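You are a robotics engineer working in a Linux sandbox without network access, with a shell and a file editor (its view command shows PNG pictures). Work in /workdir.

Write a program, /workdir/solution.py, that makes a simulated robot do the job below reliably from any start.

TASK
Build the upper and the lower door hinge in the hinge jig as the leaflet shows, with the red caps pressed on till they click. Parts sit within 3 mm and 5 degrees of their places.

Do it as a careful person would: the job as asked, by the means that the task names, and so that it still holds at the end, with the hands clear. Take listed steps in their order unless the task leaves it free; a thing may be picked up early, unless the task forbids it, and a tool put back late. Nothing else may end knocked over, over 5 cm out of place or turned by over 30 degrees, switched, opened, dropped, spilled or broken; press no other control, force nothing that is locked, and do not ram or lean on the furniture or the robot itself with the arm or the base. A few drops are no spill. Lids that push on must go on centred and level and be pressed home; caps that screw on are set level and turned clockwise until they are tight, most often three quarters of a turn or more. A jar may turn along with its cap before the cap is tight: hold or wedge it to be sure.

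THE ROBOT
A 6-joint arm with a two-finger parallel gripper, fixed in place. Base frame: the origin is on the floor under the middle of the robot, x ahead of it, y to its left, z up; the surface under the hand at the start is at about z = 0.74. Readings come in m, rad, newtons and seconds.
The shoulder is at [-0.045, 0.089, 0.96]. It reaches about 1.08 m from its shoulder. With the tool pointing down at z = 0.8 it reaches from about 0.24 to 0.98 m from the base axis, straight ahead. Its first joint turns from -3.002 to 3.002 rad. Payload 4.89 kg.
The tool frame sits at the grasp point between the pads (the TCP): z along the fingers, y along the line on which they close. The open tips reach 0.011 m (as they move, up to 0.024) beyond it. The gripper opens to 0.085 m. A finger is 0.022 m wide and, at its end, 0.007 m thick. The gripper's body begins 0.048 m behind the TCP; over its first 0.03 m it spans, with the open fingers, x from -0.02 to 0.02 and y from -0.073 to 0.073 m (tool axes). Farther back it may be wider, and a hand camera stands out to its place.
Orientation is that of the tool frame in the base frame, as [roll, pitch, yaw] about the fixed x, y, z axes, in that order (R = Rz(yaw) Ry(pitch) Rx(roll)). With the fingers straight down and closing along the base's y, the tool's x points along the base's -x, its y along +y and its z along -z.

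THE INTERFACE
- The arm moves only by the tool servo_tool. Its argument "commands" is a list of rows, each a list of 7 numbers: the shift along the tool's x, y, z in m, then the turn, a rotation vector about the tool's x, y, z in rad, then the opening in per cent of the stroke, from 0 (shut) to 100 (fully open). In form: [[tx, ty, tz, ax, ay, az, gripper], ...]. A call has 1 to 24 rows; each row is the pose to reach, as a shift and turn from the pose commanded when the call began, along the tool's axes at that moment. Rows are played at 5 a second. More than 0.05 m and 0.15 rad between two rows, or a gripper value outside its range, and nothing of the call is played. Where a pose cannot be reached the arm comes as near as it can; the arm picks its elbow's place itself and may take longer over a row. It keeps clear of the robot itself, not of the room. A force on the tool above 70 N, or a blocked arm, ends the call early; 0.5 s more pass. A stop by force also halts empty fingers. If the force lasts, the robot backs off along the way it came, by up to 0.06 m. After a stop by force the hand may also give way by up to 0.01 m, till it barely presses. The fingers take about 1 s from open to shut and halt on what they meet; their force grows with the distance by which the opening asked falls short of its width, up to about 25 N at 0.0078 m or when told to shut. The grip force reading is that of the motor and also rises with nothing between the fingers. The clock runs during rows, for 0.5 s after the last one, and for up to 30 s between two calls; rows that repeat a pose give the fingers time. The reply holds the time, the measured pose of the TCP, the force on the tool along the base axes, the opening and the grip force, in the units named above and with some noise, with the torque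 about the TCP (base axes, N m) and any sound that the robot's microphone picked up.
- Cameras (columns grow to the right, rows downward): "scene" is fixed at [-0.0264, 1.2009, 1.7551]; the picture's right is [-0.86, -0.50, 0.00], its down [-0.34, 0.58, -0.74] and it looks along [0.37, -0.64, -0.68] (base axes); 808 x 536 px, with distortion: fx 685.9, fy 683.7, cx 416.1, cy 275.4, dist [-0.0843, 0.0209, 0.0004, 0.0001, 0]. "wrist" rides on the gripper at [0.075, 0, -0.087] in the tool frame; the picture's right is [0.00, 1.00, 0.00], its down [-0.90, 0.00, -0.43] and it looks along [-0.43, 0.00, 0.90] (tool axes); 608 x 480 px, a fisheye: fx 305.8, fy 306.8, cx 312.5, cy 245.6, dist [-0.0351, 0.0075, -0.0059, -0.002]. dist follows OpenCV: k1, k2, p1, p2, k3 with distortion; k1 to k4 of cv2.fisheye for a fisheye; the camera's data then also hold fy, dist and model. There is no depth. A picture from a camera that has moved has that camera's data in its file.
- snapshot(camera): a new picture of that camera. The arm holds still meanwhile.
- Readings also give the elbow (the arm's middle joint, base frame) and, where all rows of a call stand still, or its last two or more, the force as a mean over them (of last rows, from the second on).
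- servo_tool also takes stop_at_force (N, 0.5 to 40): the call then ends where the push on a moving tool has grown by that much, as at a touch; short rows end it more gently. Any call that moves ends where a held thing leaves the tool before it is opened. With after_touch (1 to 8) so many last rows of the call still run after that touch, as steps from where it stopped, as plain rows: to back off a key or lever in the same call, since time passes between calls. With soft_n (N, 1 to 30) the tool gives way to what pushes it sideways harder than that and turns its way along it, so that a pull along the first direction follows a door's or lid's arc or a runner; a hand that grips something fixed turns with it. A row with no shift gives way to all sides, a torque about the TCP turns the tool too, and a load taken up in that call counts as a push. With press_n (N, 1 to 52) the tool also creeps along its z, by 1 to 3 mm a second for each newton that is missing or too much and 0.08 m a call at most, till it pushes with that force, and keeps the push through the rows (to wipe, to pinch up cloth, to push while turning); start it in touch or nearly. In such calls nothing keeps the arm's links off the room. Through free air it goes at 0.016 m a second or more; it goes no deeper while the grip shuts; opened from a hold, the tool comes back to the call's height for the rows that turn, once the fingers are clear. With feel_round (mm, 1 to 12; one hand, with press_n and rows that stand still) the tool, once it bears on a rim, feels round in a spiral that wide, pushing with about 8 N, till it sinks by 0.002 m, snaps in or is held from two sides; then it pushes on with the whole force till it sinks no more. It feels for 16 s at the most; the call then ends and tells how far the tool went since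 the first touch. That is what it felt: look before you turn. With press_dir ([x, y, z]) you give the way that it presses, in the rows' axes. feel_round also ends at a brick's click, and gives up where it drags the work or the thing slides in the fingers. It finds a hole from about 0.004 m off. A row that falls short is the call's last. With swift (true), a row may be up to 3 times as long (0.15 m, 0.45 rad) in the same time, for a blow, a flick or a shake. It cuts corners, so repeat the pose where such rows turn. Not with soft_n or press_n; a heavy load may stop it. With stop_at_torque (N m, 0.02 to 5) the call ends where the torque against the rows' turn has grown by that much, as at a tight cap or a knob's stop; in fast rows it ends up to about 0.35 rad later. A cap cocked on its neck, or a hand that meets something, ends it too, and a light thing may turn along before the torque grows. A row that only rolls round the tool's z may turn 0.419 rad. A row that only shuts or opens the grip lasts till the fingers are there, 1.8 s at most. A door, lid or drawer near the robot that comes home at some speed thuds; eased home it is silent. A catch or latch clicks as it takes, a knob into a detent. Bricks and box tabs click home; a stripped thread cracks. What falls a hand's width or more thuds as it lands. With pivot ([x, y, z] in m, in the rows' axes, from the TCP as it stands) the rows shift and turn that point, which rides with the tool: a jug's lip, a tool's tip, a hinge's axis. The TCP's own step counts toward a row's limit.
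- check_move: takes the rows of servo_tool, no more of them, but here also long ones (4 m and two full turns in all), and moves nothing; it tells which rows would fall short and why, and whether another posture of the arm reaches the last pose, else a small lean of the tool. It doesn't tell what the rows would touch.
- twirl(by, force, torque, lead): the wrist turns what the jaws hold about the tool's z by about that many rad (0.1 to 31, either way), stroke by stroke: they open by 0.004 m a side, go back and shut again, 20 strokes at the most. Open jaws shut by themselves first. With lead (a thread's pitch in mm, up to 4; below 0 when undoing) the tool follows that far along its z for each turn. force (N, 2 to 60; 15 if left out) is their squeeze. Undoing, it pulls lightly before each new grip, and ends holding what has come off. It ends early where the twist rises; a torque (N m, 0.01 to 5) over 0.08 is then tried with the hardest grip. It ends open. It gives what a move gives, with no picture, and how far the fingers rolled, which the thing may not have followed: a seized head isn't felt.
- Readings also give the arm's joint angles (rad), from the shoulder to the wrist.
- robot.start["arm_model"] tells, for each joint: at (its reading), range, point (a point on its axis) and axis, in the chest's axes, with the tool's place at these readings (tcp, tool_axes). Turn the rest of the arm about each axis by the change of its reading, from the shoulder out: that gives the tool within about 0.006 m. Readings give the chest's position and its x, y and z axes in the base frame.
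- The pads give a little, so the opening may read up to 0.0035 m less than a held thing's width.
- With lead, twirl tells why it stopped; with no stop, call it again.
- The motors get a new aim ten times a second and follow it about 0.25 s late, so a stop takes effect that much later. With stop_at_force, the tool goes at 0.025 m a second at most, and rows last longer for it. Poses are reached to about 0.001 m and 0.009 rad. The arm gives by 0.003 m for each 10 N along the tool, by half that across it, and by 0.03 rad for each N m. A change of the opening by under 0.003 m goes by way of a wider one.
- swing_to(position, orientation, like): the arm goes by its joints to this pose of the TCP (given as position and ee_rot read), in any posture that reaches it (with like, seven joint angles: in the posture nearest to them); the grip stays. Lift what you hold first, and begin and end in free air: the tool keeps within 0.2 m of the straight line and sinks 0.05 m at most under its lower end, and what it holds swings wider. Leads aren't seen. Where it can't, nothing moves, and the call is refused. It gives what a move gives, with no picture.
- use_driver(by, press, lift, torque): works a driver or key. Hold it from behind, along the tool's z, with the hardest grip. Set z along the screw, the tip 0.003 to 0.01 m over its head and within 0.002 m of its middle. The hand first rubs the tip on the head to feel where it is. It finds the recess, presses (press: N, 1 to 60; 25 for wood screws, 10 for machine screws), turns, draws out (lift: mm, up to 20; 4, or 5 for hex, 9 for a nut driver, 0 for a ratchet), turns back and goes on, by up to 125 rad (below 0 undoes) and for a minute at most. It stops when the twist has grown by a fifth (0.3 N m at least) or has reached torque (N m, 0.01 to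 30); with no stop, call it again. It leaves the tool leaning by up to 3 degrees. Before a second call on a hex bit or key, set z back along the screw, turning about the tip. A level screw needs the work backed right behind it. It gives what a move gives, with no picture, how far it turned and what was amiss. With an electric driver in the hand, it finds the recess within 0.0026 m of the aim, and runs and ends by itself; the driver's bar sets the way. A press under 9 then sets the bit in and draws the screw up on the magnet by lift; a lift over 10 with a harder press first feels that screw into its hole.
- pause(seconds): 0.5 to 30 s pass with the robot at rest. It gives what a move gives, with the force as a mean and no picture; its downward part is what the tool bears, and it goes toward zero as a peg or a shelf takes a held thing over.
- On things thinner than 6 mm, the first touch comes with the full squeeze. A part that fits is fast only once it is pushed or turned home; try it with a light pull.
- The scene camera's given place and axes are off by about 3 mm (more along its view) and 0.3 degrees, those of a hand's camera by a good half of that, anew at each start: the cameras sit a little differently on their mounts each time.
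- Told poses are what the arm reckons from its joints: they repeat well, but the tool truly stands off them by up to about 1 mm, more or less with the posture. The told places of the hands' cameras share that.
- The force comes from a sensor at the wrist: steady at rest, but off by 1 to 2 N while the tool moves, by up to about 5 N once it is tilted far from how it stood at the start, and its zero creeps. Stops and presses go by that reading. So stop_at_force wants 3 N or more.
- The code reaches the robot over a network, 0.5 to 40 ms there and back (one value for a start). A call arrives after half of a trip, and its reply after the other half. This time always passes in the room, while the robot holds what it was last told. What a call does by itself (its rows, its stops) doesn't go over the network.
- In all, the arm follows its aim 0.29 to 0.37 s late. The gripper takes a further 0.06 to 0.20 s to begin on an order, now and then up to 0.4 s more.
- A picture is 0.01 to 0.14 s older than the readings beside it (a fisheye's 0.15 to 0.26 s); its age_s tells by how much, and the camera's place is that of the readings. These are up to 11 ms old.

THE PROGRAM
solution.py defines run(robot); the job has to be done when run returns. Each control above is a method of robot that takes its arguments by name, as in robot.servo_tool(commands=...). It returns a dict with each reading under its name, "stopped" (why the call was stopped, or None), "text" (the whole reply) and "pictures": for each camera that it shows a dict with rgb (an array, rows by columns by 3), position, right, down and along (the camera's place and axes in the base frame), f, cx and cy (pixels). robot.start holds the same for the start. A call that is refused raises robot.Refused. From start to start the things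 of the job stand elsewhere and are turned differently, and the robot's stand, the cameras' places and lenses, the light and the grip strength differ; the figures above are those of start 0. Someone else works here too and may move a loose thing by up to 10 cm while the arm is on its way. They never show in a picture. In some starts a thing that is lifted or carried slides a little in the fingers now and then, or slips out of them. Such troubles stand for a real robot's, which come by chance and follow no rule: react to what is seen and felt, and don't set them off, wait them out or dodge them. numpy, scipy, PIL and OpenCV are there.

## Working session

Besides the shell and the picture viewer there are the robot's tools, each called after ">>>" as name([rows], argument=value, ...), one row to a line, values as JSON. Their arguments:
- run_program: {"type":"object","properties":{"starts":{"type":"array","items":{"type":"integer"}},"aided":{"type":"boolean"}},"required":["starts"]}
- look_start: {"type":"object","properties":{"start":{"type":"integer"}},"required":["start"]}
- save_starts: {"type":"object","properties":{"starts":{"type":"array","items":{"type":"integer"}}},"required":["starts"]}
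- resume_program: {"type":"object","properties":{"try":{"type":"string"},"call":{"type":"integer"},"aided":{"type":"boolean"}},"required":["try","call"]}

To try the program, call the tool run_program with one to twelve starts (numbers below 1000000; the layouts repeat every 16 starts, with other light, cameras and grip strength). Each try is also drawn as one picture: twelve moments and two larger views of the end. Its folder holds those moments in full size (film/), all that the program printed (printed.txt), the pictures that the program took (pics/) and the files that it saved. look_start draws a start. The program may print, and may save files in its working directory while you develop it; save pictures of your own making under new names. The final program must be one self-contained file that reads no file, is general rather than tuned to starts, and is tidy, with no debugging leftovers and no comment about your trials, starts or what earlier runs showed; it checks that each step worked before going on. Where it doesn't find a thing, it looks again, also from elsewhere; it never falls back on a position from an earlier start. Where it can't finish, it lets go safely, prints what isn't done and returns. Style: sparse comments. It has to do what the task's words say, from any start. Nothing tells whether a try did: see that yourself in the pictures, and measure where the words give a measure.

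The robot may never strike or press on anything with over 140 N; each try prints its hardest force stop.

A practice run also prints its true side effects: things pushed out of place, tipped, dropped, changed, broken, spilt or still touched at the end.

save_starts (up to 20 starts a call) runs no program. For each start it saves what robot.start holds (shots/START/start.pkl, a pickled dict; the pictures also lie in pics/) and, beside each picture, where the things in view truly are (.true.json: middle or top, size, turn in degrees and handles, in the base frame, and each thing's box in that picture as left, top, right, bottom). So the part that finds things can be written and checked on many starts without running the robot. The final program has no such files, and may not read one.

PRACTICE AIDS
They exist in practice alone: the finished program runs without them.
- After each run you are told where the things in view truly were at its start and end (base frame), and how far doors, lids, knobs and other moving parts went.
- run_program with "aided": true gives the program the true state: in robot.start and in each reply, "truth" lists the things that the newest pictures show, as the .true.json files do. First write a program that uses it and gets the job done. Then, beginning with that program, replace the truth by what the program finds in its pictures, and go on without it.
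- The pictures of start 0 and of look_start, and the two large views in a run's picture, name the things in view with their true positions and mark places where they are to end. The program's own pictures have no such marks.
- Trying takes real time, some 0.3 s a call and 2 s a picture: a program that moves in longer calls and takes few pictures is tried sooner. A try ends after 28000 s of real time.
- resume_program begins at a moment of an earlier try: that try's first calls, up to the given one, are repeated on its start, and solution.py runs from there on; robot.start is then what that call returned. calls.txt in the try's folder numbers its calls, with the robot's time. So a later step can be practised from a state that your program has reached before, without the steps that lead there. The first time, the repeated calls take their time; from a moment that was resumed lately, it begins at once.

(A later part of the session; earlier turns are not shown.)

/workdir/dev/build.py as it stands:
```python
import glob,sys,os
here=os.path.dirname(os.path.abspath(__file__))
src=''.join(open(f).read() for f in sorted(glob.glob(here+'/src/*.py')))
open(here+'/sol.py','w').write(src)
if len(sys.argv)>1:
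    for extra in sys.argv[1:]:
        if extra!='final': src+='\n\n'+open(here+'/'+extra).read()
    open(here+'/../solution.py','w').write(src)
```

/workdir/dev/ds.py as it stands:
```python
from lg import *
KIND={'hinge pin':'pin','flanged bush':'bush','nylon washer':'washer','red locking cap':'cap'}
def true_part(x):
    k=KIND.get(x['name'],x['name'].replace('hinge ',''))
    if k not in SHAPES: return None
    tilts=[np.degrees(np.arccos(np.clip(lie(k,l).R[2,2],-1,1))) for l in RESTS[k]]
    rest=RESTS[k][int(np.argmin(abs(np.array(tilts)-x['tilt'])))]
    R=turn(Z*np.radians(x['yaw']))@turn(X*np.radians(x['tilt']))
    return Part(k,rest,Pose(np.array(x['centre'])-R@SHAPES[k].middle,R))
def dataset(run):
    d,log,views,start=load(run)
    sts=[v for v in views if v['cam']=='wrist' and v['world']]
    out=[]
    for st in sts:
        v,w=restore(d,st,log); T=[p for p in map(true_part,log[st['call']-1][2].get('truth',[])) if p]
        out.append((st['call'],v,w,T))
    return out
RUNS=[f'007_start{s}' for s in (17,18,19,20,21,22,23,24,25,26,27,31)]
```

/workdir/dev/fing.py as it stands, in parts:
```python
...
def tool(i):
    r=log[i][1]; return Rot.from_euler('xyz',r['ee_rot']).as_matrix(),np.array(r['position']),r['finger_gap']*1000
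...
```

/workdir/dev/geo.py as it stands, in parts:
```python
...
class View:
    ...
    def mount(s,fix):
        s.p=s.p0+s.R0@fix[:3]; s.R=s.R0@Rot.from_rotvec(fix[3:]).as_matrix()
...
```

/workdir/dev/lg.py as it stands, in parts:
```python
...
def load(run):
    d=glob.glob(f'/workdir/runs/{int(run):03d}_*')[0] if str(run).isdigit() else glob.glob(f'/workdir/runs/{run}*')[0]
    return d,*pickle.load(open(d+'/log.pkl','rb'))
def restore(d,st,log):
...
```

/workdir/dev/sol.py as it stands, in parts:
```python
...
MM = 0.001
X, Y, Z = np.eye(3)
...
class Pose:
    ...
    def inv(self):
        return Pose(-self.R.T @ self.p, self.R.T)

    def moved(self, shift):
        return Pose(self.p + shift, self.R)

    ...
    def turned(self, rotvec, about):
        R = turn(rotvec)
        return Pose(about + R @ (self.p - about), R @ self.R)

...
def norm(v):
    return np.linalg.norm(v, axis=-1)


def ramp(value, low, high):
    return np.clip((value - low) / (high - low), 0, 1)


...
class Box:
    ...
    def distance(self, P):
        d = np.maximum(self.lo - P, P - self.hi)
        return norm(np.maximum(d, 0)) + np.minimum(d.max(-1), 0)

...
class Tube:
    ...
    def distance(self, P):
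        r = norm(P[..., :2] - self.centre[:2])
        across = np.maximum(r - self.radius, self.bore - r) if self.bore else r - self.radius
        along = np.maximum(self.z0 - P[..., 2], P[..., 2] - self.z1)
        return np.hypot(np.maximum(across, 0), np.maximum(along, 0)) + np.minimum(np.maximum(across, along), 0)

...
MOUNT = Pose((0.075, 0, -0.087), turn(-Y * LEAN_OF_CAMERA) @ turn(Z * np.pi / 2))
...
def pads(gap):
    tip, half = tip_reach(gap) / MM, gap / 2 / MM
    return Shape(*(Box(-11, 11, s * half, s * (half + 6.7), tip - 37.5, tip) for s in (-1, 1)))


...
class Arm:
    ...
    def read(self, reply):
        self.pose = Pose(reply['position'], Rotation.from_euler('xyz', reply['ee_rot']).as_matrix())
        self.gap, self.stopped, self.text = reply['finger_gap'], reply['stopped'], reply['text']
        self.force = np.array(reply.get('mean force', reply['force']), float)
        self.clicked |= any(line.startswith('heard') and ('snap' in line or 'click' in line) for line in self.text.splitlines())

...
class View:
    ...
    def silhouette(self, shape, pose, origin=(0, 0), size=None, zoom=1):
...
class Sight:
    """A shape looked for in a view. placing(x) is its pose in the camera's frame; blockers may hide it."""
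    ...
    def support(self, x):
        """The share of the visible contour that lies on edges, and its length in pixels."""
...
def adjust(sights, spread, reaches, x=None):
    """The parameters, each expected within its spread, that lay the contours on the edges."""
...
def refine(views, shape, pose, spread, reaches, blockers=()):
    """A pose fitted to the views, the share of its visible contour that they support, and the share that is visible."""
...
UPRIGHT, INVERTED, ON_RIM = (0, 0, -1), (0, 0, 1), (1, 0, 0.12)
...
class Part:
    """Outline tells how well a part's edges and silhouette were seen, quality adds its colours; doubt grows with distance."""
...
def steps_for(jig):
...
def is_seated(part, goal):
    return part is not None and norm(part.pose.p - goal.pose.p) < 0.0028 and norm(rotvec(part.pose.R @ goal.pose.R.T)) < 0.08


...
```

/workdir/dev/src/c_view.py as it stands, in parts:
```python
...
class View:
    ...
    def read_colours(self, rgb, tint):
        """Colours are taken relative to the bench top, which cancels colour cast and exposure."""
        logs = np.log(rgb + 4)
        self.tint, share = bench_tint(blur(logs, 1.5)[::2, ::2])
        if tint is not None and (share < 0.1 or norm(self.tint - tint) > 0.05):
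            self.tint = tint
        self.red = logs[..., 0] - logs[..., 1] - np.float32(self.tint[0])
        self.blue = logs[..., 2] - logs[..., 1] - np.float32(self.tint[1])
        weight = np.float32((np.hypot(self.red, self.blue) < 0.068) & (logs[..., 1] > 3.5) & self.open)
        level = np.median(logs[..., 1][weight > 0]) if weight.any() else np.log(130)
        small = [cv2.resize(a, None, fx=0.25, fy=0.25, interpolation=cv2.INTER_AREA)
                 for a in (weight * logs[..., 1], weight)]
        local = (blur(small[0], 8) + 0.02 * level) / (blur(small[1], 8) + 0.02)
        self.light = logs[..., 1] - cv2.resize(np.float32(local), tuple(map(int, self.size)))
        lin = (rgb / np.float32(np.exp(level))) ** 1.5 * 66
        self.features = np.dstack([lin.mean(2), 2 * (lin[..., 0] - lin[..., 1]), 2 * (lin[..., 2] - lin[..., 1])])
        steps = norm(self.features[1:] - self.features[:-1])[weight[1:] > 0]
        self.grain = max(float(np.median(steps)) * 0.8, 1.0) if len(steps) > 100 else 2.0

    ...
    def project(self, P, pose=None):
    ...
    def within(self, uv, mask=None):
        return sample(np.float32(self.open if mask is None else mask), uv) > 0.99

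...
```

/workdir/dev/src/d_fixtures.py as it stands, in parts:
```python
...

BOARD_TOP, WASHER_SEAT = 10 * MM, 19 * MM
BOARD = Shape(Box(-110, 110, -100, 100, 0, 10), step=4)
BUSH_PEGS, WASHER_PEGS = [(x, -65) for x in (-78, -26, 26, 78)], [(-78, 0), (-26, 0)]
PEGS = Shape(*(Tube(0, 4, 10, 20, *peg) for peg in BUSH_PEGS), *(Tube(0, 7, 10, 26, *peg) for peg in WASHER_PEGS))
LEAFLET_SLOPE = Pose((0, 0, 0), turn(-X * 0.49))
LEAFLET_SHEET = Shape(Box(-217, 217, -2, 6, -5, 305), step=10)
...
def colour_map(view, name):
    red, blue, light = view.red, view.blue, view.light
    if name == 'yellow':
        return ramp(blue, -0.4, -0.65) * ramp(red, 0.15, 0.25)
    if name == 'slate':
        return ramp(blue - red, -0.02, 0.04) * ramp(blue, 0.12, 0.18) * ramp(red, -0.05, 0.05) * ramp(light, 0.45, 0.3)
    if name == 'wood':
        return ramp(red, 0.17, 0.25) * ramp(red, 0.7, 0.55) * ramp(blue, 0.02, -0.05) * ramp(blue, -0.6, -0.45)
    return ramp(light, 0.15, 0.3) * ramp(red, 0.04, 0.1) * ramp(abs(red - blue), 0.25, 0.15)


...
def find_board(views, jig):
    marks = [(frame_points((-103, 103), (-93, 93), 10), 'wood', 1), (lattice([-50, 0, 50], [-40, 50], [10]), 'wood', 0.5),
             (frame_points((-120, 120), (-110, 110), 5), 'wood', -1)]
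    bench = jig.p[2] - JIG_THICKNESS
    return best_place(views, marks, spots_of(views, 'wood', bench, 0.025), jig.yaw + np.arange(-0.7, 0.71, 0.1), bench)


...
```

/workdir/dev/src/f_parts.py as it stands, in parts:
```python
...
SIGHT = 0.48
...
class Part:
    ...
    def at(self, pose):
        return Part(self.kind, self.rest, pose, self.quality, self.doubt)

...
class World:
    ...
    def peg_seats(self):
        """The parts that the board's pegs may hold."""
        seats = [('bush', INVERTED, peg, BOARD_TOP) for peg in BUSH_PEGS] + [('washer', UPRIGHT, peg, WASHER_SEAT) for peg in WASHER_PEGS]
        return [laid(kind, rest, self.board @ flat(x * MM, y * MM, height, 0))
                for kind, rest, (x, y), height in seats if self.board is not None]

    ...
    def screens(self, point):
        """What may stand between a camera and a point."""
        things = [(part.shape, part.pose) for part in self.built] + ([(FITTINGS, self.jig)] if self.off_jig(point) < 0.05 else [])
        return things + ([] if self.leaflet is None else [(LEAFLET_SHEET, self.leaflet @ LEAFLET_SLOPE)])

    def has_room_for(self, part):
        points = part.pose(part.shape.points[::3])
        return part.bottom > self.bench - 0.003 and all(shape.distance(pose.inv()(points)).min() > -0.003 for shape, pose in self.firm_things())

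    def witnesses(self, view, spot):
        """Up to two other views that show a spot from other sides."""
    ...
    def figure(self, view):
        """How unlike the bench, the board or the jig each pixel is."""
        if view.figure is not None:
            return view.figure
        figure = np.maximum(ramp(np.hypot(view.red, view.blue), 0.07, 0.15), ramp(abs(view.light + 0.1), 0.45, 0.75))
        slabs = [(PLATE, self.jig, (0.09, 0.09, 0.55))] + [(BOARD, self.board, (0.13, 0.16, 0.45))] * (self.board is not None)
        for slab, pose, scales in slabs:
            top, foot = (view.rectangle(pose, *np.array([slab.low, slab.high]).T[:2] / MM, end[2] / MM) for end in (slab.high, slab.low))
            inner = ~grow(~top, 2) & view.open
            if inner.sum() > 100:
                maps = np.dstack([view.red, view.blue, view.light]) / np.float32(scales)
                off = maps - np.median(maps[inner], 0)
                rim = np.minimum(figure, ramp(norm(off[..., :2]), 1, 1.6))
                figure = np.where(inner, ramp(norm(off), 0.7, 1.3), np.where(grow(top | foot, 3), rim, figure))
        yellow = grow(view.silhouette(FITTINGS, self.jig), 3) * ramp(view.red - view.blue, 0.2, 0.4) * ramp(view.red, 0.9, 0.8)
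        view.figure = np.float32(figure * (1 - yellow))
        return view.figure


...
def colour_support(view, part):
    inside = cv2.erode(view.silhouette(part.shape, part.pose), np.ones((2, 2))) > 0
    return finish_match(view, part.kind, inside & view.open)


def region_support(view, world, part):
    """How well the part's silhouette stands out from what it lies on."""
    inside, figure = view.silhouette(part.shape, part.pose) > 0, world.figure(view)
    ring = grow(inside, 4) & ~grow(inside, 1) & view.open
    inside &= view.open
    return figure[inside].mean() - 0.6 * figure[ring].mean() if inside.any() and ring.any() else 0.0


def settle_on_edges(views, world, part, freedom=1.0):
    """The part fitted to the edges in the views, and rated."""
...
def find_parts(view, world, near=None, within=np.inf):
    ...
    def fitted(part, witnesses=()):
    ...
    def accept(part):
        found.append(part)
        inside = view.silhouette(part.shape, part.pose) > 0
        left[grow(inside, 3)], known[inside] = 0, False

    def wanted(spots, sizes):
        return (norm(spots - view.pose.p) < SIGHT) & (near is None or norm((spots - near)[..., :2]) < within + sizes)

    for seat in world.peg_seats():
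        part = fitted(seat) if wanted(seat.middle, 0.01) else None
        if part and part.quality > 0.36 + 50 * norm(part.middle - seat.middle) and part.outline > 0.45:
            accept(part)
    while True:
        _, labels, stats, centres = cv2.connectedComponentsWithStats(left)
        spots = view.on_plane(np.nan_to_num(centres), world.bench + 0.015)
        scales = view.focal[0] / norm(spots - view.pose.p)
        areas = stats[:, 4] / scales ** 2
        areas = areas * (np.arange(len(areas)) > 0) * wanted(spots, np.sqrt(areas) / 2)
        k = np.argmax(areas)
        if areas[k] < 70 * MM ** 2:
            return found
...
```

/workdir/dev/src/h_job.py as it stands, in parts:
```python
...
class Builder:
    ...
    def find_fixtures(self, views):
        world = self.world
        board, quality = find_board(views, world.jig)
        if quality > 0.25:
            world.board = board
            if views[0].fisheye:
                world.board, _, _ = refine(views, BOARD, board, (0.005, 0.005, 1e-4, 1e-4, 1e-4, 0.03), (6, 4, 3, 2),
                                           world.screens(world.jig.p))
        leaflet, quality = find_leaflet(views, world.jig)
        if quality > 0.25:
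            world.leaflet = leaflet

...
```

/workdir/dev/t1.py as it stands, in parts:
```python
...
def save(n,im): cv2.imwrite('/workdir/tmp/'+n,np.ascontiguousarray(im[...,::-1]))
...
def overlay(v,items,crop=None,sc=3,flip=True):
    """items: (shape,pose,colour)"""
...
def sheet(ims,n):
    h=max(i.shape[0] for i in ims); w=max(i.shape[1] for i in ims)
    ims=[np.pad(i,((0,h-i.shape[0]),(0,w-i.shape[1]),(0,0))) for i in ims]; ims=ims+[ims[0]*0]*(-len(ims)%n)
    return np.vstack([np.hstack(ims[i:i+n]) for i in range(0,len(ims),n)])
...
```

```bash
cd /workdir/dev && cat > t28.py <<'E'
"""t28.py RUN:call ... : load overlay + scan of the swing"""
from lg import *
ims=[]
for a in sys.argv[1:]:
    run,c=a.split(':'); d,log,views,start=load(run); st=[v for v in views if v['call']==int(c)][0]; v,w=restore(d,st,log)
    kind,p,R,pt=st['load']; part=Part(kind,UPRIGHT,Pose(p,R)); mount=Pose(*st['mount'])
    point,camera,down=part.pose(pt),mount.inv(),-Z@v.tool.R*(1,0,1)
    held=lambda x:part.pose.turned(Y*x[2],point).moved(np.cross(Y,down)*x[0]+down*x[1])
    sight=Sight(v,part.shape,lambda x:camera@held(x),[(pads(v.gap),v.tool)],v.beside_links)
    x=adjust([sight],(0.3*MM,0.3*MM,0.005),(3,2)); print(a,kind,(point*1e3).round(1),'plain',(x*1e3).round(1),np.round(sight.support(x),2)); res=[]
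    for slide,swing in itertools.product((0,0.003,0.006),(0,-.12,.12,-.24,.24)):
        t=adjust([sight],(0.15*MM,0.004,0.1),(5,3,2),(0,slide,swing)); res.append((sight.support(t)[0],t)); print('  ',slide,swing,(t*1e3).round(1),np.round(sight.support(t),2))
    t=max(res,key=lambda r:r[0])[1]
    ims.append(overlay(v,[(part.shape,v.tool@held(x),(255,0,255)),(part.shape,v.tool@held(t),(0,255,0))],130,2.5))
save('a.png',sheet(ims,3))
E
python t28.py 009_start51:141 009_start62:143; grep -A8 "seek long leaf" ../runs/009_start{51,62}/printed.txt | cut -c30-220; python lg.py 009_start62 138 148
```

```text
009_start51:141 long leaf [-0.2  0.   8.8] plain [ 1.  -0.   4.6] [5.6000e-01 8.8024e+02]
   0 0 [0.3 0.7 9.5] [5.4000e-01 8.7397e+02]
   0 -0.12 [   0.     0.7 -123.2] [4.3000e-01 8.1593e+02]
   0 0.12 [ -0.    1.  108.8] [4.8000e-01 8.5275e+02]
   0 -0.24 [ 0.000e+00  2.000e-01 -2.227e+02] [4.6000e-01 7.8764e+02]
   0 0.24 [  0.    0.8 217.6] [4.3000e-01 8.0914e+02]
   0.003 0 [-0.   2.7 -7.6] [5.8000e-01 8.6603e+02]
   0.003 -0.12 [  0.    2.5 -82.6] [4.600e-01 8.538e+02]
   0.003 0.12 [ -0.    2.8 134.6] [5.400e-01 8.431e+02]
   0.003 -0.24 [  -0.     1.9 -239. ] [4.700e-01 7.869e+02]
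   0.003 0.24 [ -0.    2.7 234.6] [4.1000e-01 7.9709e+02]
   0.006 0 [-0.1  2.8 12.7] [5.5000e-01 8.6347e+02]
   0.006 -0.12 [  0.2   2.4 -56. ] [4.7000e-01 8.7601e+02]
   0.006 0.12 [  0.    5.6 105.6] [3.6000e-01 8.3738e+02]
   0.006 -0.24 [   0.     3.  -183.4] [3.1000e-01 8.0507e+02]
   0.006 0.24 [-1.000e-01  6.700e+00  2.302e+02] [2.6000e-01 7.9369e+02]
009_start62:143 long leaf [0.2 0.  9. ] plain [0.8 0.2 2.1] [5.9000e-01 8.1552e+02]
   0 0 [ 0.   1.1 18.8] [6.1000e-01 8.2493e+02]
   0 -0.12 [   0.     0.8 -117.1] [4.100e-01 7.662e+02]
   0 0.12 [ -0.    1.2 101.4] [5.0000e-01 8.4614e+02]
   0 -0.24 [  -0.     0.4 -212.7] [4.3000e-01 7.0112e+02]
   0 0.24 [ -0.   1. 211.] [4.8000e-01 8.1199e+02]
   0.003 0 [ -0.    3.  -16.9] [6.0000e-01 8.1901e+02]
   0.003 -0.12 [  0.1   2.7 -88.2] [4.8000e-01 7.8012e+02]
   0.003 0.12 [  0.    3.1 125.9] [5.3000e-01 8.3616e+02]
   0.003 -0.24 [   0.     2.4 -192.3] [4.4000e-01 7.3622e+02]
   0.003 0.24 [1.000e-01 3.000e+00 2.318e+02] [4.6000e-01 7.9851e+02]
   0.006 0 [ 0.   3.  15.9] [5.4000e-01 8.2971e+02]
   0.006 -0.12 [  0.    2.9 -23.5] [6.1000e-01 8.1395e+02]
   0.006 0.12 [1.000e-01 3.200e+00 1.264e+02] [5.4000e-01 8.3617e+02]
   0.006 -0.24 [   0.     6.1 -239.9] [2.3000e-01 7.3922e+02]
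   0.006 0.24 [ -0.    2.9 276.6] [4.4000e-01 7.7878e+02]
xt:[132   261s] seek long leaf/0 (489.1,-121.6,756.8) y57.4 t0.1 q0.77 ERR [ 0.9 -0.4  1.2] tilt -0 yaw -0 
xt-[138   272s] take plan c0.26 w48 pick (456.2,-100.5,774.8) y147.4 t179.9 o62 jig (629.6,40.4,819.4) y-90.2 t179.9 gap 48.1 
xt-[141   278s] in hand [ 1.  0. -0.] 0.3deg q0.56 ERR [ 0.4  1.4 -5.5] tilt 11 yaw 0
xt-[143   283s] lower short -0.0 off [ 0.2 -0.5] f[ 0.2 -0.4 -1.8] 
xt-[146   287s] find_in_jig leaf lower: [ 0.8  0.5 -0.5] seated ERR [0.2 0.4 0.7] tilt -0 yaw 0 
xt-[146   287s] work_on === DONE leaf of the lower hinge <2.1s>
xt-[148   292s] seek bush/1 (617.0,425.3,757.2) y94.3 t180.0 q0.71 ERR [0.  0.7 0.8] tilt 0 
xt-[154   303s] take plan c0.64 w24 pick (617.0,425.3,786.3) y-160.7 t180.0 o38 jig (630.4,239.5,834.4) y179.8 t179.9 gap 22.9 
xt-[156   305s] in hand [0.8 0.  0.8] -0.0deg q0.72 ERR [-1.   0.5  1. ] tilt 0

xt:[134   243s] seek long leaf/0 (830.7,-125.3,757.2) y12.8 t0.0 q0.62 ERR [0.3 0.3 0.8] tilt -0 yaw 0 <2.9s>
xt-[140   254s] take plan c0.32 w48 pick (822.1,-87.1,775.2) y102.8 t180.0 o62 jig (579.4,91.0,819.5) y-90.1 t179.9 gap 47.9 
xt-[143   261s] in hand [0.8 0.  0.2] 0.1deg q0.59 ERR [ 1.   0.3 -5.8] tilt 11 yaw 0
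xt-[145   266s] lower short 6.4 off [-0.5 -0.3] f[ 0.   0.  -2.4] 
xt-[147   285s] lower short -0.3 off [-0.1 -1.2] f[ 0.6  0.4 -1.7] 
xt-[150   288s] find_in_jig leaf lower: [-0.6  0.5 -0.5] seated ERR [-0.5 -0.2  0.5] tilt -0 yaw 1 
xt-[150   288s] work_on === DONE leaf of the lower hinge <3.6s>
xt-[152   293s] seek bush/1 (554.6,458.7,757.5) y90.1 t180.0 q0.72 ERR [0.4 0.3 0.5] tilt 0 
xt-[158   303s] take plan c0.60 w24 pick (554.6,458.7,786.6) y-164.9 t180.0 o38 jig (579.8,290.1,834.7) y179.9 t179.9 gap 22.8 
138 t250 rows2 {'stop_at_force': 6} [821.9 -87.4 775.1] [-1.800e+02  1.000e-01  1.025e+02] f [0.3, 0.2, 0.8] gap 62.6  
139 t252 rows3  [821.8 -87.3 775.2] [180.    0.  102.8] f [0.9, -0.1, 0.6] gap 47.9  
140 t254 rows7  [821.8 -87.5 881. ] [179.9  -0.3 102.8] f [0.1, 0.0, -3.1] gap 47.9  
141 t259 rows21  [614.9  72.3 910.7] [ 1.799e+02 -1.000e-01 -1.131e+02] f [0.2, 0.1, -2.8] gap 47.9  
142 t261 rows7  [578.8  90.5 880.2] [ 1.799e+02  1.000e-01 -9.030e+01] f [0.0, 0.0, -2.7] gap 47.9  
143 snap measure_load | pin [580 155 791] y152 t0; long bracket [606 156 780] y-90 t0; long leaf [580 129 856] y180 t11; flanged bush [580 155 788] y-174 t0
144 t262 rows2  [578.8  92.1 867.5] [-1.80e+02  1.00e-01 -9.03e+01] f [0.5, 0.5, -2.6] gap 47.9  
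145 t266 rows20 {'stop_at_force': 5} [578.9  91.7 826.2] [-180.     0.3  -90.3] f [0.0, 0.0, -2.4] gap 47.9 stopped in row 16: the force on the tool changed b 
146 t284 rows3 {'press_n': 9, 'feel_round': 3} [579.4  90.9 819.5] [-179.6    1.1  -88.9] f [0.3, 0.7, 5.6] gap 47.9  
147 t285 rows4 {'stop_at_force': 5} [579.3  90.8 819.5] [-179.6    1.1  -88.9] f [0.6, 0.4, -1.7] gap 47.9 stopped in row 3: the force on the tool changed by 
148 t286 rows3  [578.7  89.9 819.5] [-179.6    1.1  -88.9] f [0.3, -0.1, 0.5] gap 62.9  
```

View /workdir/tmp/a.png

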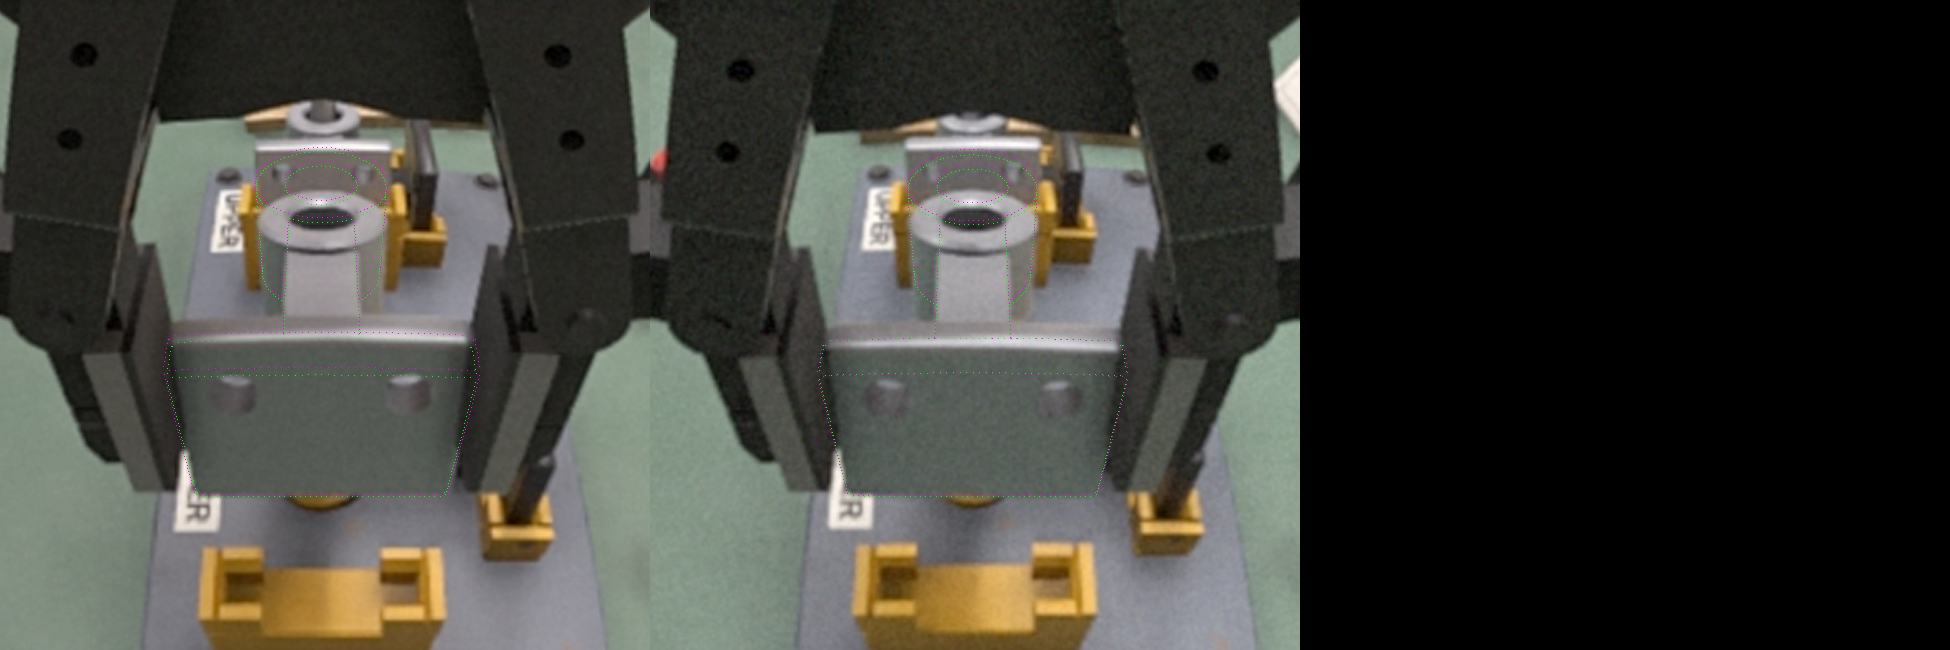

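```bash
cd /workdir/dev && python - <<'E'
import re
def sub(f,a,b):
    s=open('src/'+f).read(); assert s.count(a)==1,(f,a,s.count(a)); open('src/'+f,'w').write(s.replace(a,b))
sub('c_view.py',"""        logs = np.log(rgb + 4)
""","""        logs, self.burnt = np.log(rgb + 4), rgb[..., 0] > 244
""")
sub('d_fixtures.py',"return ramp(red, 0.17, 0.25) * ramp(red, 0.7, 0.55)","return ramp(red + 0.17 * view.burnt, 0.17, 0.25) * ramp(red, 0.7, 0.55)")
sub('d_fixtures.py',"BOARD_TOP, WASHER_SEAT = 10 * MM, 19 * MM\n","BOARD_TOP, WASHER_SEAT = 10 * MM, 19 * MM\nWOOD = (0.36, -0.19)\n")
sub('f_parts.py',"""                maps = np.dstack([view.red, view.blue, view.light]) / np.float32(scales)
                off = maps - np.median(maps[inner], 0)
""","""                maps = np.dstack([view.red, view.blue, view.light])
                usual = np.median(maps[inner], 0)
                in_shade = (*WOOD, usual[2]) if slab is BOARD else usual
                off = (maps - np.clip(maps, np.minimum(usual, in_shade), np.maximum(usual, in_shade))) / scales
                off[view.burnt & (off[..., 0] < 0), 0] = 0
""")
sub('h_job.py',"""            world.board = board
            if views[0].fisheye:
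                world.board, _, _ = refine(views, BOARD, board, (0.005, 0.005, 1e-4, 1e-4, 1e-4, 0.03), (6, 4, 3, 2),
                                           world.screens(world.jig.p))
""","""            world.board = board
        if world.board is not None:
            world.board, _, _ = refine(views, BOARD, world.board, (0.005, 0.005, 1e-4, 1e-4, 1e-4, 0.03), (8, 6, 4, 3, 2),
                                       world.screens(world.jig.p))
""")
E
cat > sub.py <<'E'
def sub(f,a,b):
    s=open('/workdir/dev/src/'+f).read(); assert s.count(a)==1,(f,a,s.count(a)); open('/workdir/dev/src/'+f,'w').write(s.replace(a,b))
E
python build.py; cat > t29.py <<'E'
"""peg seat statistics"""
from ds import *
import os
from multiprocessing import Pool
cv2.setNumThreads(1)
def one(d):
    if not os.path.exists(d+'/log.pkl'): return []
    _,log,views,start=load(d.split('/')[-1]); sts=[s for s in views if s['cam']=='wrist' and s['world'] and s['world']['board']]
    V=[restore(d,s,log) for s in sts[4:10]]; w=V[0][1]; vs=[v for v,_ in V]; old=Pose(*sts[10]['world']['board'])
    b,q=find_board(vs,w.jig); board,share,_=refine(vs,BOARD,b if q>.25 else w.board,(0.005,0.005,1e-4,1e-4,1e-4,0.03),(8,6,4,3,2),w.screens(w.jig.p))
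    tb=[t for n,k,r in log for t in r.get('truth',[]) if t['name']=='peg board']
    print(d[-11:],f'q{q:.2f} share{share:.2f}',((board.p-old.p)*1e3).round(1),((tb[0]['centre']-board.p)*1e3).round(1) if tb else '',flush=True)
    out=[]
    for st in sts[4:]:
        cam=Pose(*st['tool'])@MOUNT
        if norm(cam.p-board.p)>.42 or st['load'] or len(out)>150: continue
        v,w=restore(d,st,log); w.board=board; T=[p for p in map(true_part,log[st['call']-1][2].get('truth',[])) if p]
        for seat in w.peg_seats():
            if norm(seat.middle-v.pose.p)>SIGHT or v.within(v.project(seat.pose(seat.shape.hull))).mean()<.9: continue
            occ=any(t.kind==seat.kind and norm(t.middle-seat.middle)<.005 for t in T)
            p=settle_on_edges([v],w,seat); p2,share,_=refine([v],seat.shape,seat.pose,(.001,.001,.0004,.002,.002,1e-4),(3,2,2))
            p2=seat.at(p2)
            out.append((d[-11:],st['call'],seat.kind,occ,norm(seat.middle-v.pose.p),p.quality,p.outline,norm(p.middle-seat.middle)*1e3,share,region_support(v,w,p2),colour_support(v,p2),norm(p2.middle-seat.middle)*1e3))
    return out
if __name__=='__main__':
    with Pool(2) as P: R=sum(P.map(one,sorted(glob.glob('/workdir/runs/00[789]_*')),1),[])
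    pickle.dump(R,open('/workdir/tmp/seats.pkl','wb'))
    np.set_printoptions(linewidth=200,suppress=True)
    for kind in('bush','washer'):
        for occ in(True,False):
            A=np.array([r[4:] for r in R if r[2]==kind and r[3]==occ]); print(kind,occ,len(A),'dist q outline off share region colour off2'); print(np.percentile(A,(0,1,5,50) if occ else (50,95,99,100),axis=0).round(2))
E
time python t29.py
```

```text
007_start18 q0.86 share0.82 [ 0.  0. -0.] [ 0.8  0.1 13.5]
007_start17 q0.96 share0.90 [ 0. -0.  0.] [ 1.  -0.5 13.1]
007_start19 q0.96 share0.93 [-0. -0. -0.] [ 0.2 -0.2 13.2]
007_start20 q0.94 share0.89 [-0. -0. -0.] [-0.4  0.3 12.8]
007_start21 q0.93 share0.75 [-0.  0. -0.] [ 0.7  1.  13. ]
007_start22 q0.93 share0.66 [0. 0. 0.] [-0.5 -0.1 12.7]
007_start23 q0.96 share0.91 [ 0. -0. -0.] [-0.1  0.2 13. ]
007_start24 q0.91 share0.89 [-0.  0. -0.] [ 0.   0.8 13.8]
007_start25 q0.96 share0.72 [0. 0. 0.] [ 1.3 -0.1 13.4]
007_start26 q0.97 share0.82 [ 0.  0. -0.] [ 0.2 -0.2 13.1]
007_start27 q0.96 share0.83 [-0.  0.  0.] [ 0.6 -0.2 12.9]
007_start31 q0.91 share0.81 [-0.  0. -0.] [ 0.9  0.1 13.3]
008_start32 q0.97 share0.89 [ 0.  0. -0.] [-1.4  0.3 12.6]
008_start33 q0.95 share0.93 [-0.  0.  0.] [ 0.6 -0.5 13.5]
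008_start34 q0.90 share0.93 [ 0. -0.  0.] [ 0.4 -0.1 13. ]
008_start35 q0.96 share0.86 [-0.  0. -0.] [-1.3 -0.3 12.2]
008_start36 q0.94 share0.87 [ 0.  0. -0.] [-0.2  0.  13.2]
008_start37 q0.74 share0.80 [0. 0. 0.] [ 0.4  0.8 13.1]
008_start38 q0.92 share0.62 [-0.  0. -0.] [-0.1 -0.3 13. ]
008_start44 q0.94 share0.91 [ 0. -0. -0.] [ 0.4 -0.2 12.9]
008_start45 q0.96 share0.82 [ 0. -0. -0.] [ 1.4  0.5 12.6]
008_start46 q0.97 share0.91 [-0.  0.  0.] [ 0.5  0.9 13.3]
008_start47 q0.93 share0.79 [ 0. -0. -0.] [-0.1  0.  12.9]
009_start48 q0.97 share0.85 [ 0. -0. -0.] [ 0.4  0.4 13.9]
009_start51 q0.96 share0.85 [-0.  0. -0.] [-0.4  0.3 13.4]
009_start55 q0.96 share0.88 [ 0.  0. -0.] [-0.2  0.4 13. ]
009_start56 q0.81 share0.90 [-3.1 -2.5 -0.1] [ 0.5  0.5 13.1]
009_start57 q0.97 share0.89 [-0.  0.  0.] [ 0.6 -0.2 12.8]
009_start58 q0.97 share0.87 [-0. -0.  0.] [ 1.4 -0.1 13.4]
009_start59 q0.97 share0.97 [ 0.  0. -0.] [ 1.7  0.  14. ]
009_start62 q0.97 share0.95 [ 0.  0. -0.] [ 0.7  0.3 13.1]
bush True 648 dist q outline off share region colour off2
[[0.15 0.4  0.4  0.06 0.46 0.13 0.24 0.06]
 [0.17 0.48 0.49 0.19 0.53 0.2  0.89 0.16]
 [0.17 0.56 0.57 0.29 0.55 0.3  1.   0.26]
 [0.26 0.71 0.71 0.68 0.69 0.78 1.   0.61]]
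bush False 1138 dist q outline off share region colour off2
[[0.25 0.27 0.28 1.69 0.34 0.11 1.   0.89]
 [0.36 0.37 0.37 3.4  0.47 0.17 1.   1.89]
 [0.41 0.41 0.41 3.95 0.52 0.19 1.   2.23]
 [0.48 0.45 0.45 6.36 0.59 0.36 1.   2.57]]
washer True 790 dist q outline off share region colour off2
[[0.14 0.23 0.57 0.06 0.53 0.52 0.   0.05]
 [0.16 0.57 0.61 0.14 0.55 0.62 0.67 0.12]
 [0.16 0.62 0.62 0.25 0.57 0.67 1.   0.23]
 [0.28 0.69 0.7  0.7  0.66 0.75 1.   0.62]]
washer False 132 dist q outline off share region colour off2
[[0.29 0.13 0.36 1.19 0.42 0.22 0.   0.62]
 [0.4  0.15 0.43 2.55 0.51 0.29 0.02 1.34]
 [0.42 0.17 0.45 2.86 0.57 0.35 0.29 1.56]
 [0.44 0.19 0.48 3.17 0.6  0.49 0.42 1.72]]
real	1m30.289s
user	2m48.896s
sys	0m3.882s
```

```bash
cd /workdir/dev && python - <<'E'
from sub import sub
sub('f_parts.py',"""        part = fitted(seat) if wanted(seat.middle, 0.01) else None
        if part and part.quality > 0.36 + 50 * norm(part.middle - seat.middle) and part.outline > 0.45:
            accept(part)
""","""        part = settle_on_edges([view], world, seat) if wanted(seat.middle, 0.01) else None
        if part and part.quality > 0.42 + 25 * norm(part.middle - seat.middle):
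            accept(part)
""")
sub('d_fixtures.py',"""LEAFLET_SLOPE = Pose(""","""PEG_AXES = np.array([(*peg, z) for peg in BUSH_PEGS + WASHER_PEGS for z in (12, 15, 19)]) * MM
LEAFLET_SLOPE = Pose(""")
sub('f_parts.py',"""        points = part.pose(part.shape.points[::3])
""","""        points = part.pose(part.shape.points[::3])
        if self.board is not None and part.shape.distance((part.pose.inv() @ self.board)(PEG_AXES)).min() < 0.002:
            return False
""")
E
python build.py; cat > t26.py <<'E'
"""seat-check statistics: for each step, views with the part there and views with everything below it but not it"""
from ds import *
import os
from multiprocessing import Pool
cv2.setNumThreads(1)
def one(d):
    if not os.path.exists(d+'/log.pkl'): return []
    _,log,views,start=load(d.split('/')[-1]); out=[]; seen=set()
    sts=[s for s in views if s['cam']=='wrist' and s['world'] and s['world']['loose'] is not None][10:]
    jig=Pose(*sts[0]['world']['jig']); steps=list(steps_for(jig)); n=0
    for st in sts:
        cam=Pose(*st['tool'])@MOUNT
        if norm(cam.p-jig.p)>.3 or st['load'] or st['call']>262: continue
        v,w=restore(d,st,log); T=[p for p in map(true_part,log[st['call']-1][2].get('truth',[])) if p]
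        now={i for i,s in enumerate(steps) if any(t.kind==s.goal.kind and norm(t.middle-s.goal.middle)<.005 for t in T)}; seen|=now
        seen|={j for i in seen for j in range(i%2,i,2) if not(d.endswith('48') and j==11)}
        for i,s in enumerate(steps):
            if i+2 in seen or i>1 and i-2 not in seen or v.within(v.project(s.goal.pose(s.goal.shape.hull))).mean()<.6 or norm(s.goal.middle-v.pose.p)>.27: continue
            w.built=[steps[j].goal for j in seen if j!=i]
            pose,share,vis=refine([v],s.goal.shape,s.goal.pose,np.array([.5*MM,.5*MM,.0015,.015,.015,.02]),(4,3,2),w.screens(s.goal.middle))
            p=s.goal.at(pose); inside=cv2.erode(v.silhouette(p.shape,p.pose),np.ones((2,2)))>0; inside&=v.open
            out.append((d[-11:],st['call'],i//2,i in seen,st['by'],share,colour_support(v,p),is_seated(p,s.goal),np.percentile(v.red[inside],70),np.percentile(v.blue[inside],30),*np.percentile(v.light[inside],(15,85))))
    return out
if __name__=='__main__':
    with Pool(2) as P: R=sum(P.map(one,sorted(glob.glob('/workdir/runs/00[89]_*')),1),[])
    pickle.dump(R,open('/workdir/tmp/jigseats.pkl','wb'))
    np.set_printoptions(linewidth=200,suppress=True)
    for k in range(7):
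        for occ in(True,False):
            A=np.array([r[5:] for r in R if r[2]==k and r[3]==occ],float)
            if len(A): print(STEPS[k][0],occ,len(A),'share',np.percentile(A[:,0],(0,5,50,95,100)).round(2),'col',np.percentile(A[:,1],(0,5,50,95,100)).round(2),'prod',np.percentile(A[:,0]*(.35+.65*A[:,1])*A[:,2],(0,5,50,95,100)).round(2),'blue',np.percentile(A[:,4],(0,50,100)).round(2))
E
time python t26.py
```

```text
pin True 133 share [0.76 0.79 0.85 0.9  0.91] col [0.71 0.89 1.   1.   1.  ] prod [0.66 0.78 0.83 0.89 0.91] blue [-0.22 -0.11  0.07]
pin False 27 share [0.34 0.34 0.4  0.55 0.58] col [0. 0. 1. 1. 1.] prod [0.16 0.17 0.35 0.49 0.56] blue [-0.82 -0.17  0.19]
bracket True 89 share [0.6  0.66 0.76 0.82 0.85] col [0.   0.   0.43 0.93 1.  ] prod [0.23 0.27 0.46 0.7  0.78] blue [-0.72  0.03  0.12]
bracket False 136 share [0.21 0.3  0.35 0.44 0.46] col [0.   0.   0.   0.22 0.64] prod [0.   0.   0.12 0.18 0.35] blue [-0.79 -0.63 -0.03]
bush True 91 share [0.56 0.6  0.68 0.87 0.9 ] col [0.75 1.   1.   1.   1.  ] prod [0.56 0.6  0.67 0.87 0.9 ] blue [-0.87 -0.68 -0.16]
bush False 92 share [0.16 0.18 0.46 0.61 0.75] col [0.   0.   0.   0.54 0.61] prod [0.   0.   0.11 0.34 0.37] blue [-0.1   0.1   0.15]
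leaf True 90 share [0.59 0.63 0.73 0.83 0.87] col [0.61 0.66 1.   1.   1.  ] prod [0.52 0.55 0.69 0.82 0.87] blue [0.   0.1  0.19]
leaf False 90 share [0.22 0.26 0.35 0.46 0.48] col [0.   0.   0.   0.   0.53] prod [0.   0.09 0.12 0.16 0.27] blue [-0.93 -0.71 -0.03]
bush True 97 share [0.68 0.72 0.86 0.93 0.94] col [0.59 0.9  1.   1.   1.  ] prod [0.   0.71 0.85 0.93 0.94] blue [-0.67 -0.58 -0.13]
bush False 90 share [0.15 0.27 0.48 0.87 0.94] col [0.   0.   0.   0.12 0.25] prod [0.   0.   0.15 0.21 0.24] blue [0.06 0.12 0.17]
washer True 66 share [0.56 0.59 0.75 0.84 0.89] col [0.   0.07 1.   1.   1.  ] prod [0.29 0.34 0.67 0.84 0.89] blue [0.04 0.07 0.12]
washer False 96 share [0.28 0.31 0.46 0.57 0.88] col [0.  0.  0.  0.  0.5] prod [0.1  0.11 0.16 0.2  0.44] blue [-0.65 -0.57 -0.12]
cap True 67 share [0.71 0.76 0.85 0.95 0.96] col [0.   0.05 1.   1.   1.  ] prod [0.27 0.3  0.83 0.95 0.96] blue [-0.06  0.    0.08]
cap False 66 share [0.14 0.18 0.29 0.43 0.55] col [0. 0. 0. 0. 0.] prod [0.   0.06 0.1  0.15 0.19] blue [-0.22  0.04  0.12]
real	0m32.565s
user	1m0.318s
sys	0m1.268s
```

```bash
cd /workdir/dev && python - <<'E'
s=open('t28.py').read()
s=s.replace("""    for slide,swing in itertools.product((0,0.003,0.006),(0,-.12,.12,-.24,.24)):
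        t=adjust([sight],(0.15*MM,0.004,0.1),(5,3,2),(0,slide,swing)); res.append((sight.support(t)[0],t)); print('  ',slide,swing,(t*1e3).round(1),np.round(sight.support(t),2))
""","""    for (slide,swing),lever in itertools.product(itertools.product((0,0.003,0.006),(0,-.1,.1,-.2,.2)),(0,.008,-.008)):
        t=adjust([sight],(0.15*MM+.01*abs(swing),0.004,0.1+abs(swing)),(7,5,3,2),(lever*swing,slide,swing)); res.append((sight.support(t)[0],t,slide,swing,lever))
    for r in sorted(res,key=lambda r:-r[0])[:8]: print('  ',round(r[0],2),(r[1]*1e3).round(1),r[2:])
""").replace("ims=[]","ims=[]; np.set_printoptions(suppress=True)")
open('t28.py','w').write(s)
E
python t28.py 009_start51:141 009_start62:143 009_start55:83; grep -h "in hand" ../runs/00[89]*/printed.txt | grep yaw | awk '{print}' | grep -vE "tilt -?[01] " | cut -c1-120
```

```text
009_start51:141 long leaf [-0.2  0.   8.8] plain [ 1.  -0.   4.6] [  0.56 880.24]
   0.72 [ -4.1   0.9 198. ] (0, 0.2, -0.008)
   0.64 [  3.   -0.6 -49.3] (0.003, -0.1, 0.008)
   0.64 [  3.   -0.6 -49.5] (0.003, -0.1, -0.008)
   0.64 [  3.   -0.6 -49.1] (0.003, -0.1, 0)
   0.64 [  3.2  -0.8 -51.8] (0, -0.1, -0.008)
   0.64 [  3.1  -0.7 -49.9] (0.006, -0.2, 0)
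   0.64 [  2.9  -0.6 -48.3] (0.006, -0.1, 0.008)
   0.63 [  2.9  -0.5 -47.6] (0.006, -0.1, 0)
009_start62:143 long leaf [0.2 0.  9. ] plain [0.8 0.2 2.1] [  0.59 815.52]
   0.73 [ -4.4   1.5 187.4] (0, 0.2, -0.008)
   0.66 [  3.1  -0.5 -62.4] (0.003, -0.1, -0.008)
   0.66 [  3.   -0.4 -61.6] (0.006, -0.1, 0.008)
   0.65 [  3.4  -0.8 -64.6] (0.006, -0.2, 0)
   0.65 [  3.4  -0.8 -65.3] (0.003, -0.2, -0.008)
   0.65 [  3.4  -0.8 -64.7] (0.006, -0.2, 0.008)
   0.65 [  3.1  -0.5 -62.4] (0.003, -0.1, 0.008)
   0.65 [  3.1  -0.6 -62.5] (0.003, -0.1, 0)
009_start55:83 long bracket [0.2 0.  7.1] plain [0.3 0.2 0.9] [   0.54 1105.08]
   0.68 [-0.1  1.9 45. ] (0.003, 0, 0)
   0.68 [-0.1  1.9 45. ] (0.003, 0, 0.008)
   0.68 [-0.1  1.9 45. ] (0.003, 0, -0.008)
   0.67 [-0.3  2.3 61. ] (0, -0.1, -0.008)
   0.67 [-0.2  2.4 63.6] (0, 0.1, 0)
   0.66 [-0.2  2.3 61.6] (0, 0, 0)
   0.66 [-0.2  2.3 61.6] (0, 0, 0.008)
   0.66 [-0.2  2.3 61.6] (0, 0, -0.008)
[ 82   164s] in hand [-0.9  0.   3.1] 4.0deg q0.57 ERR [-0.3 -0.1  1.5] tilt -4 yaw -1
[141   278s] in hand [ 1.  0. -0.] 0.3deg q0.56 ERR [ 0.4  1.4 -5.5] tilt 11 yaw 0
[ 83   166s] in hand [-0.2  0.   2.2] 3.4deg q0.67 ERR [ 0.6 -0.5 -1.2] tilt -3 yaw 0
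[143   261s] in hand [0.8 0.  0.2] 0.1deg q0.59 ERR [ 1.   0.3 -5.8] tilt 11 yaw 0
```

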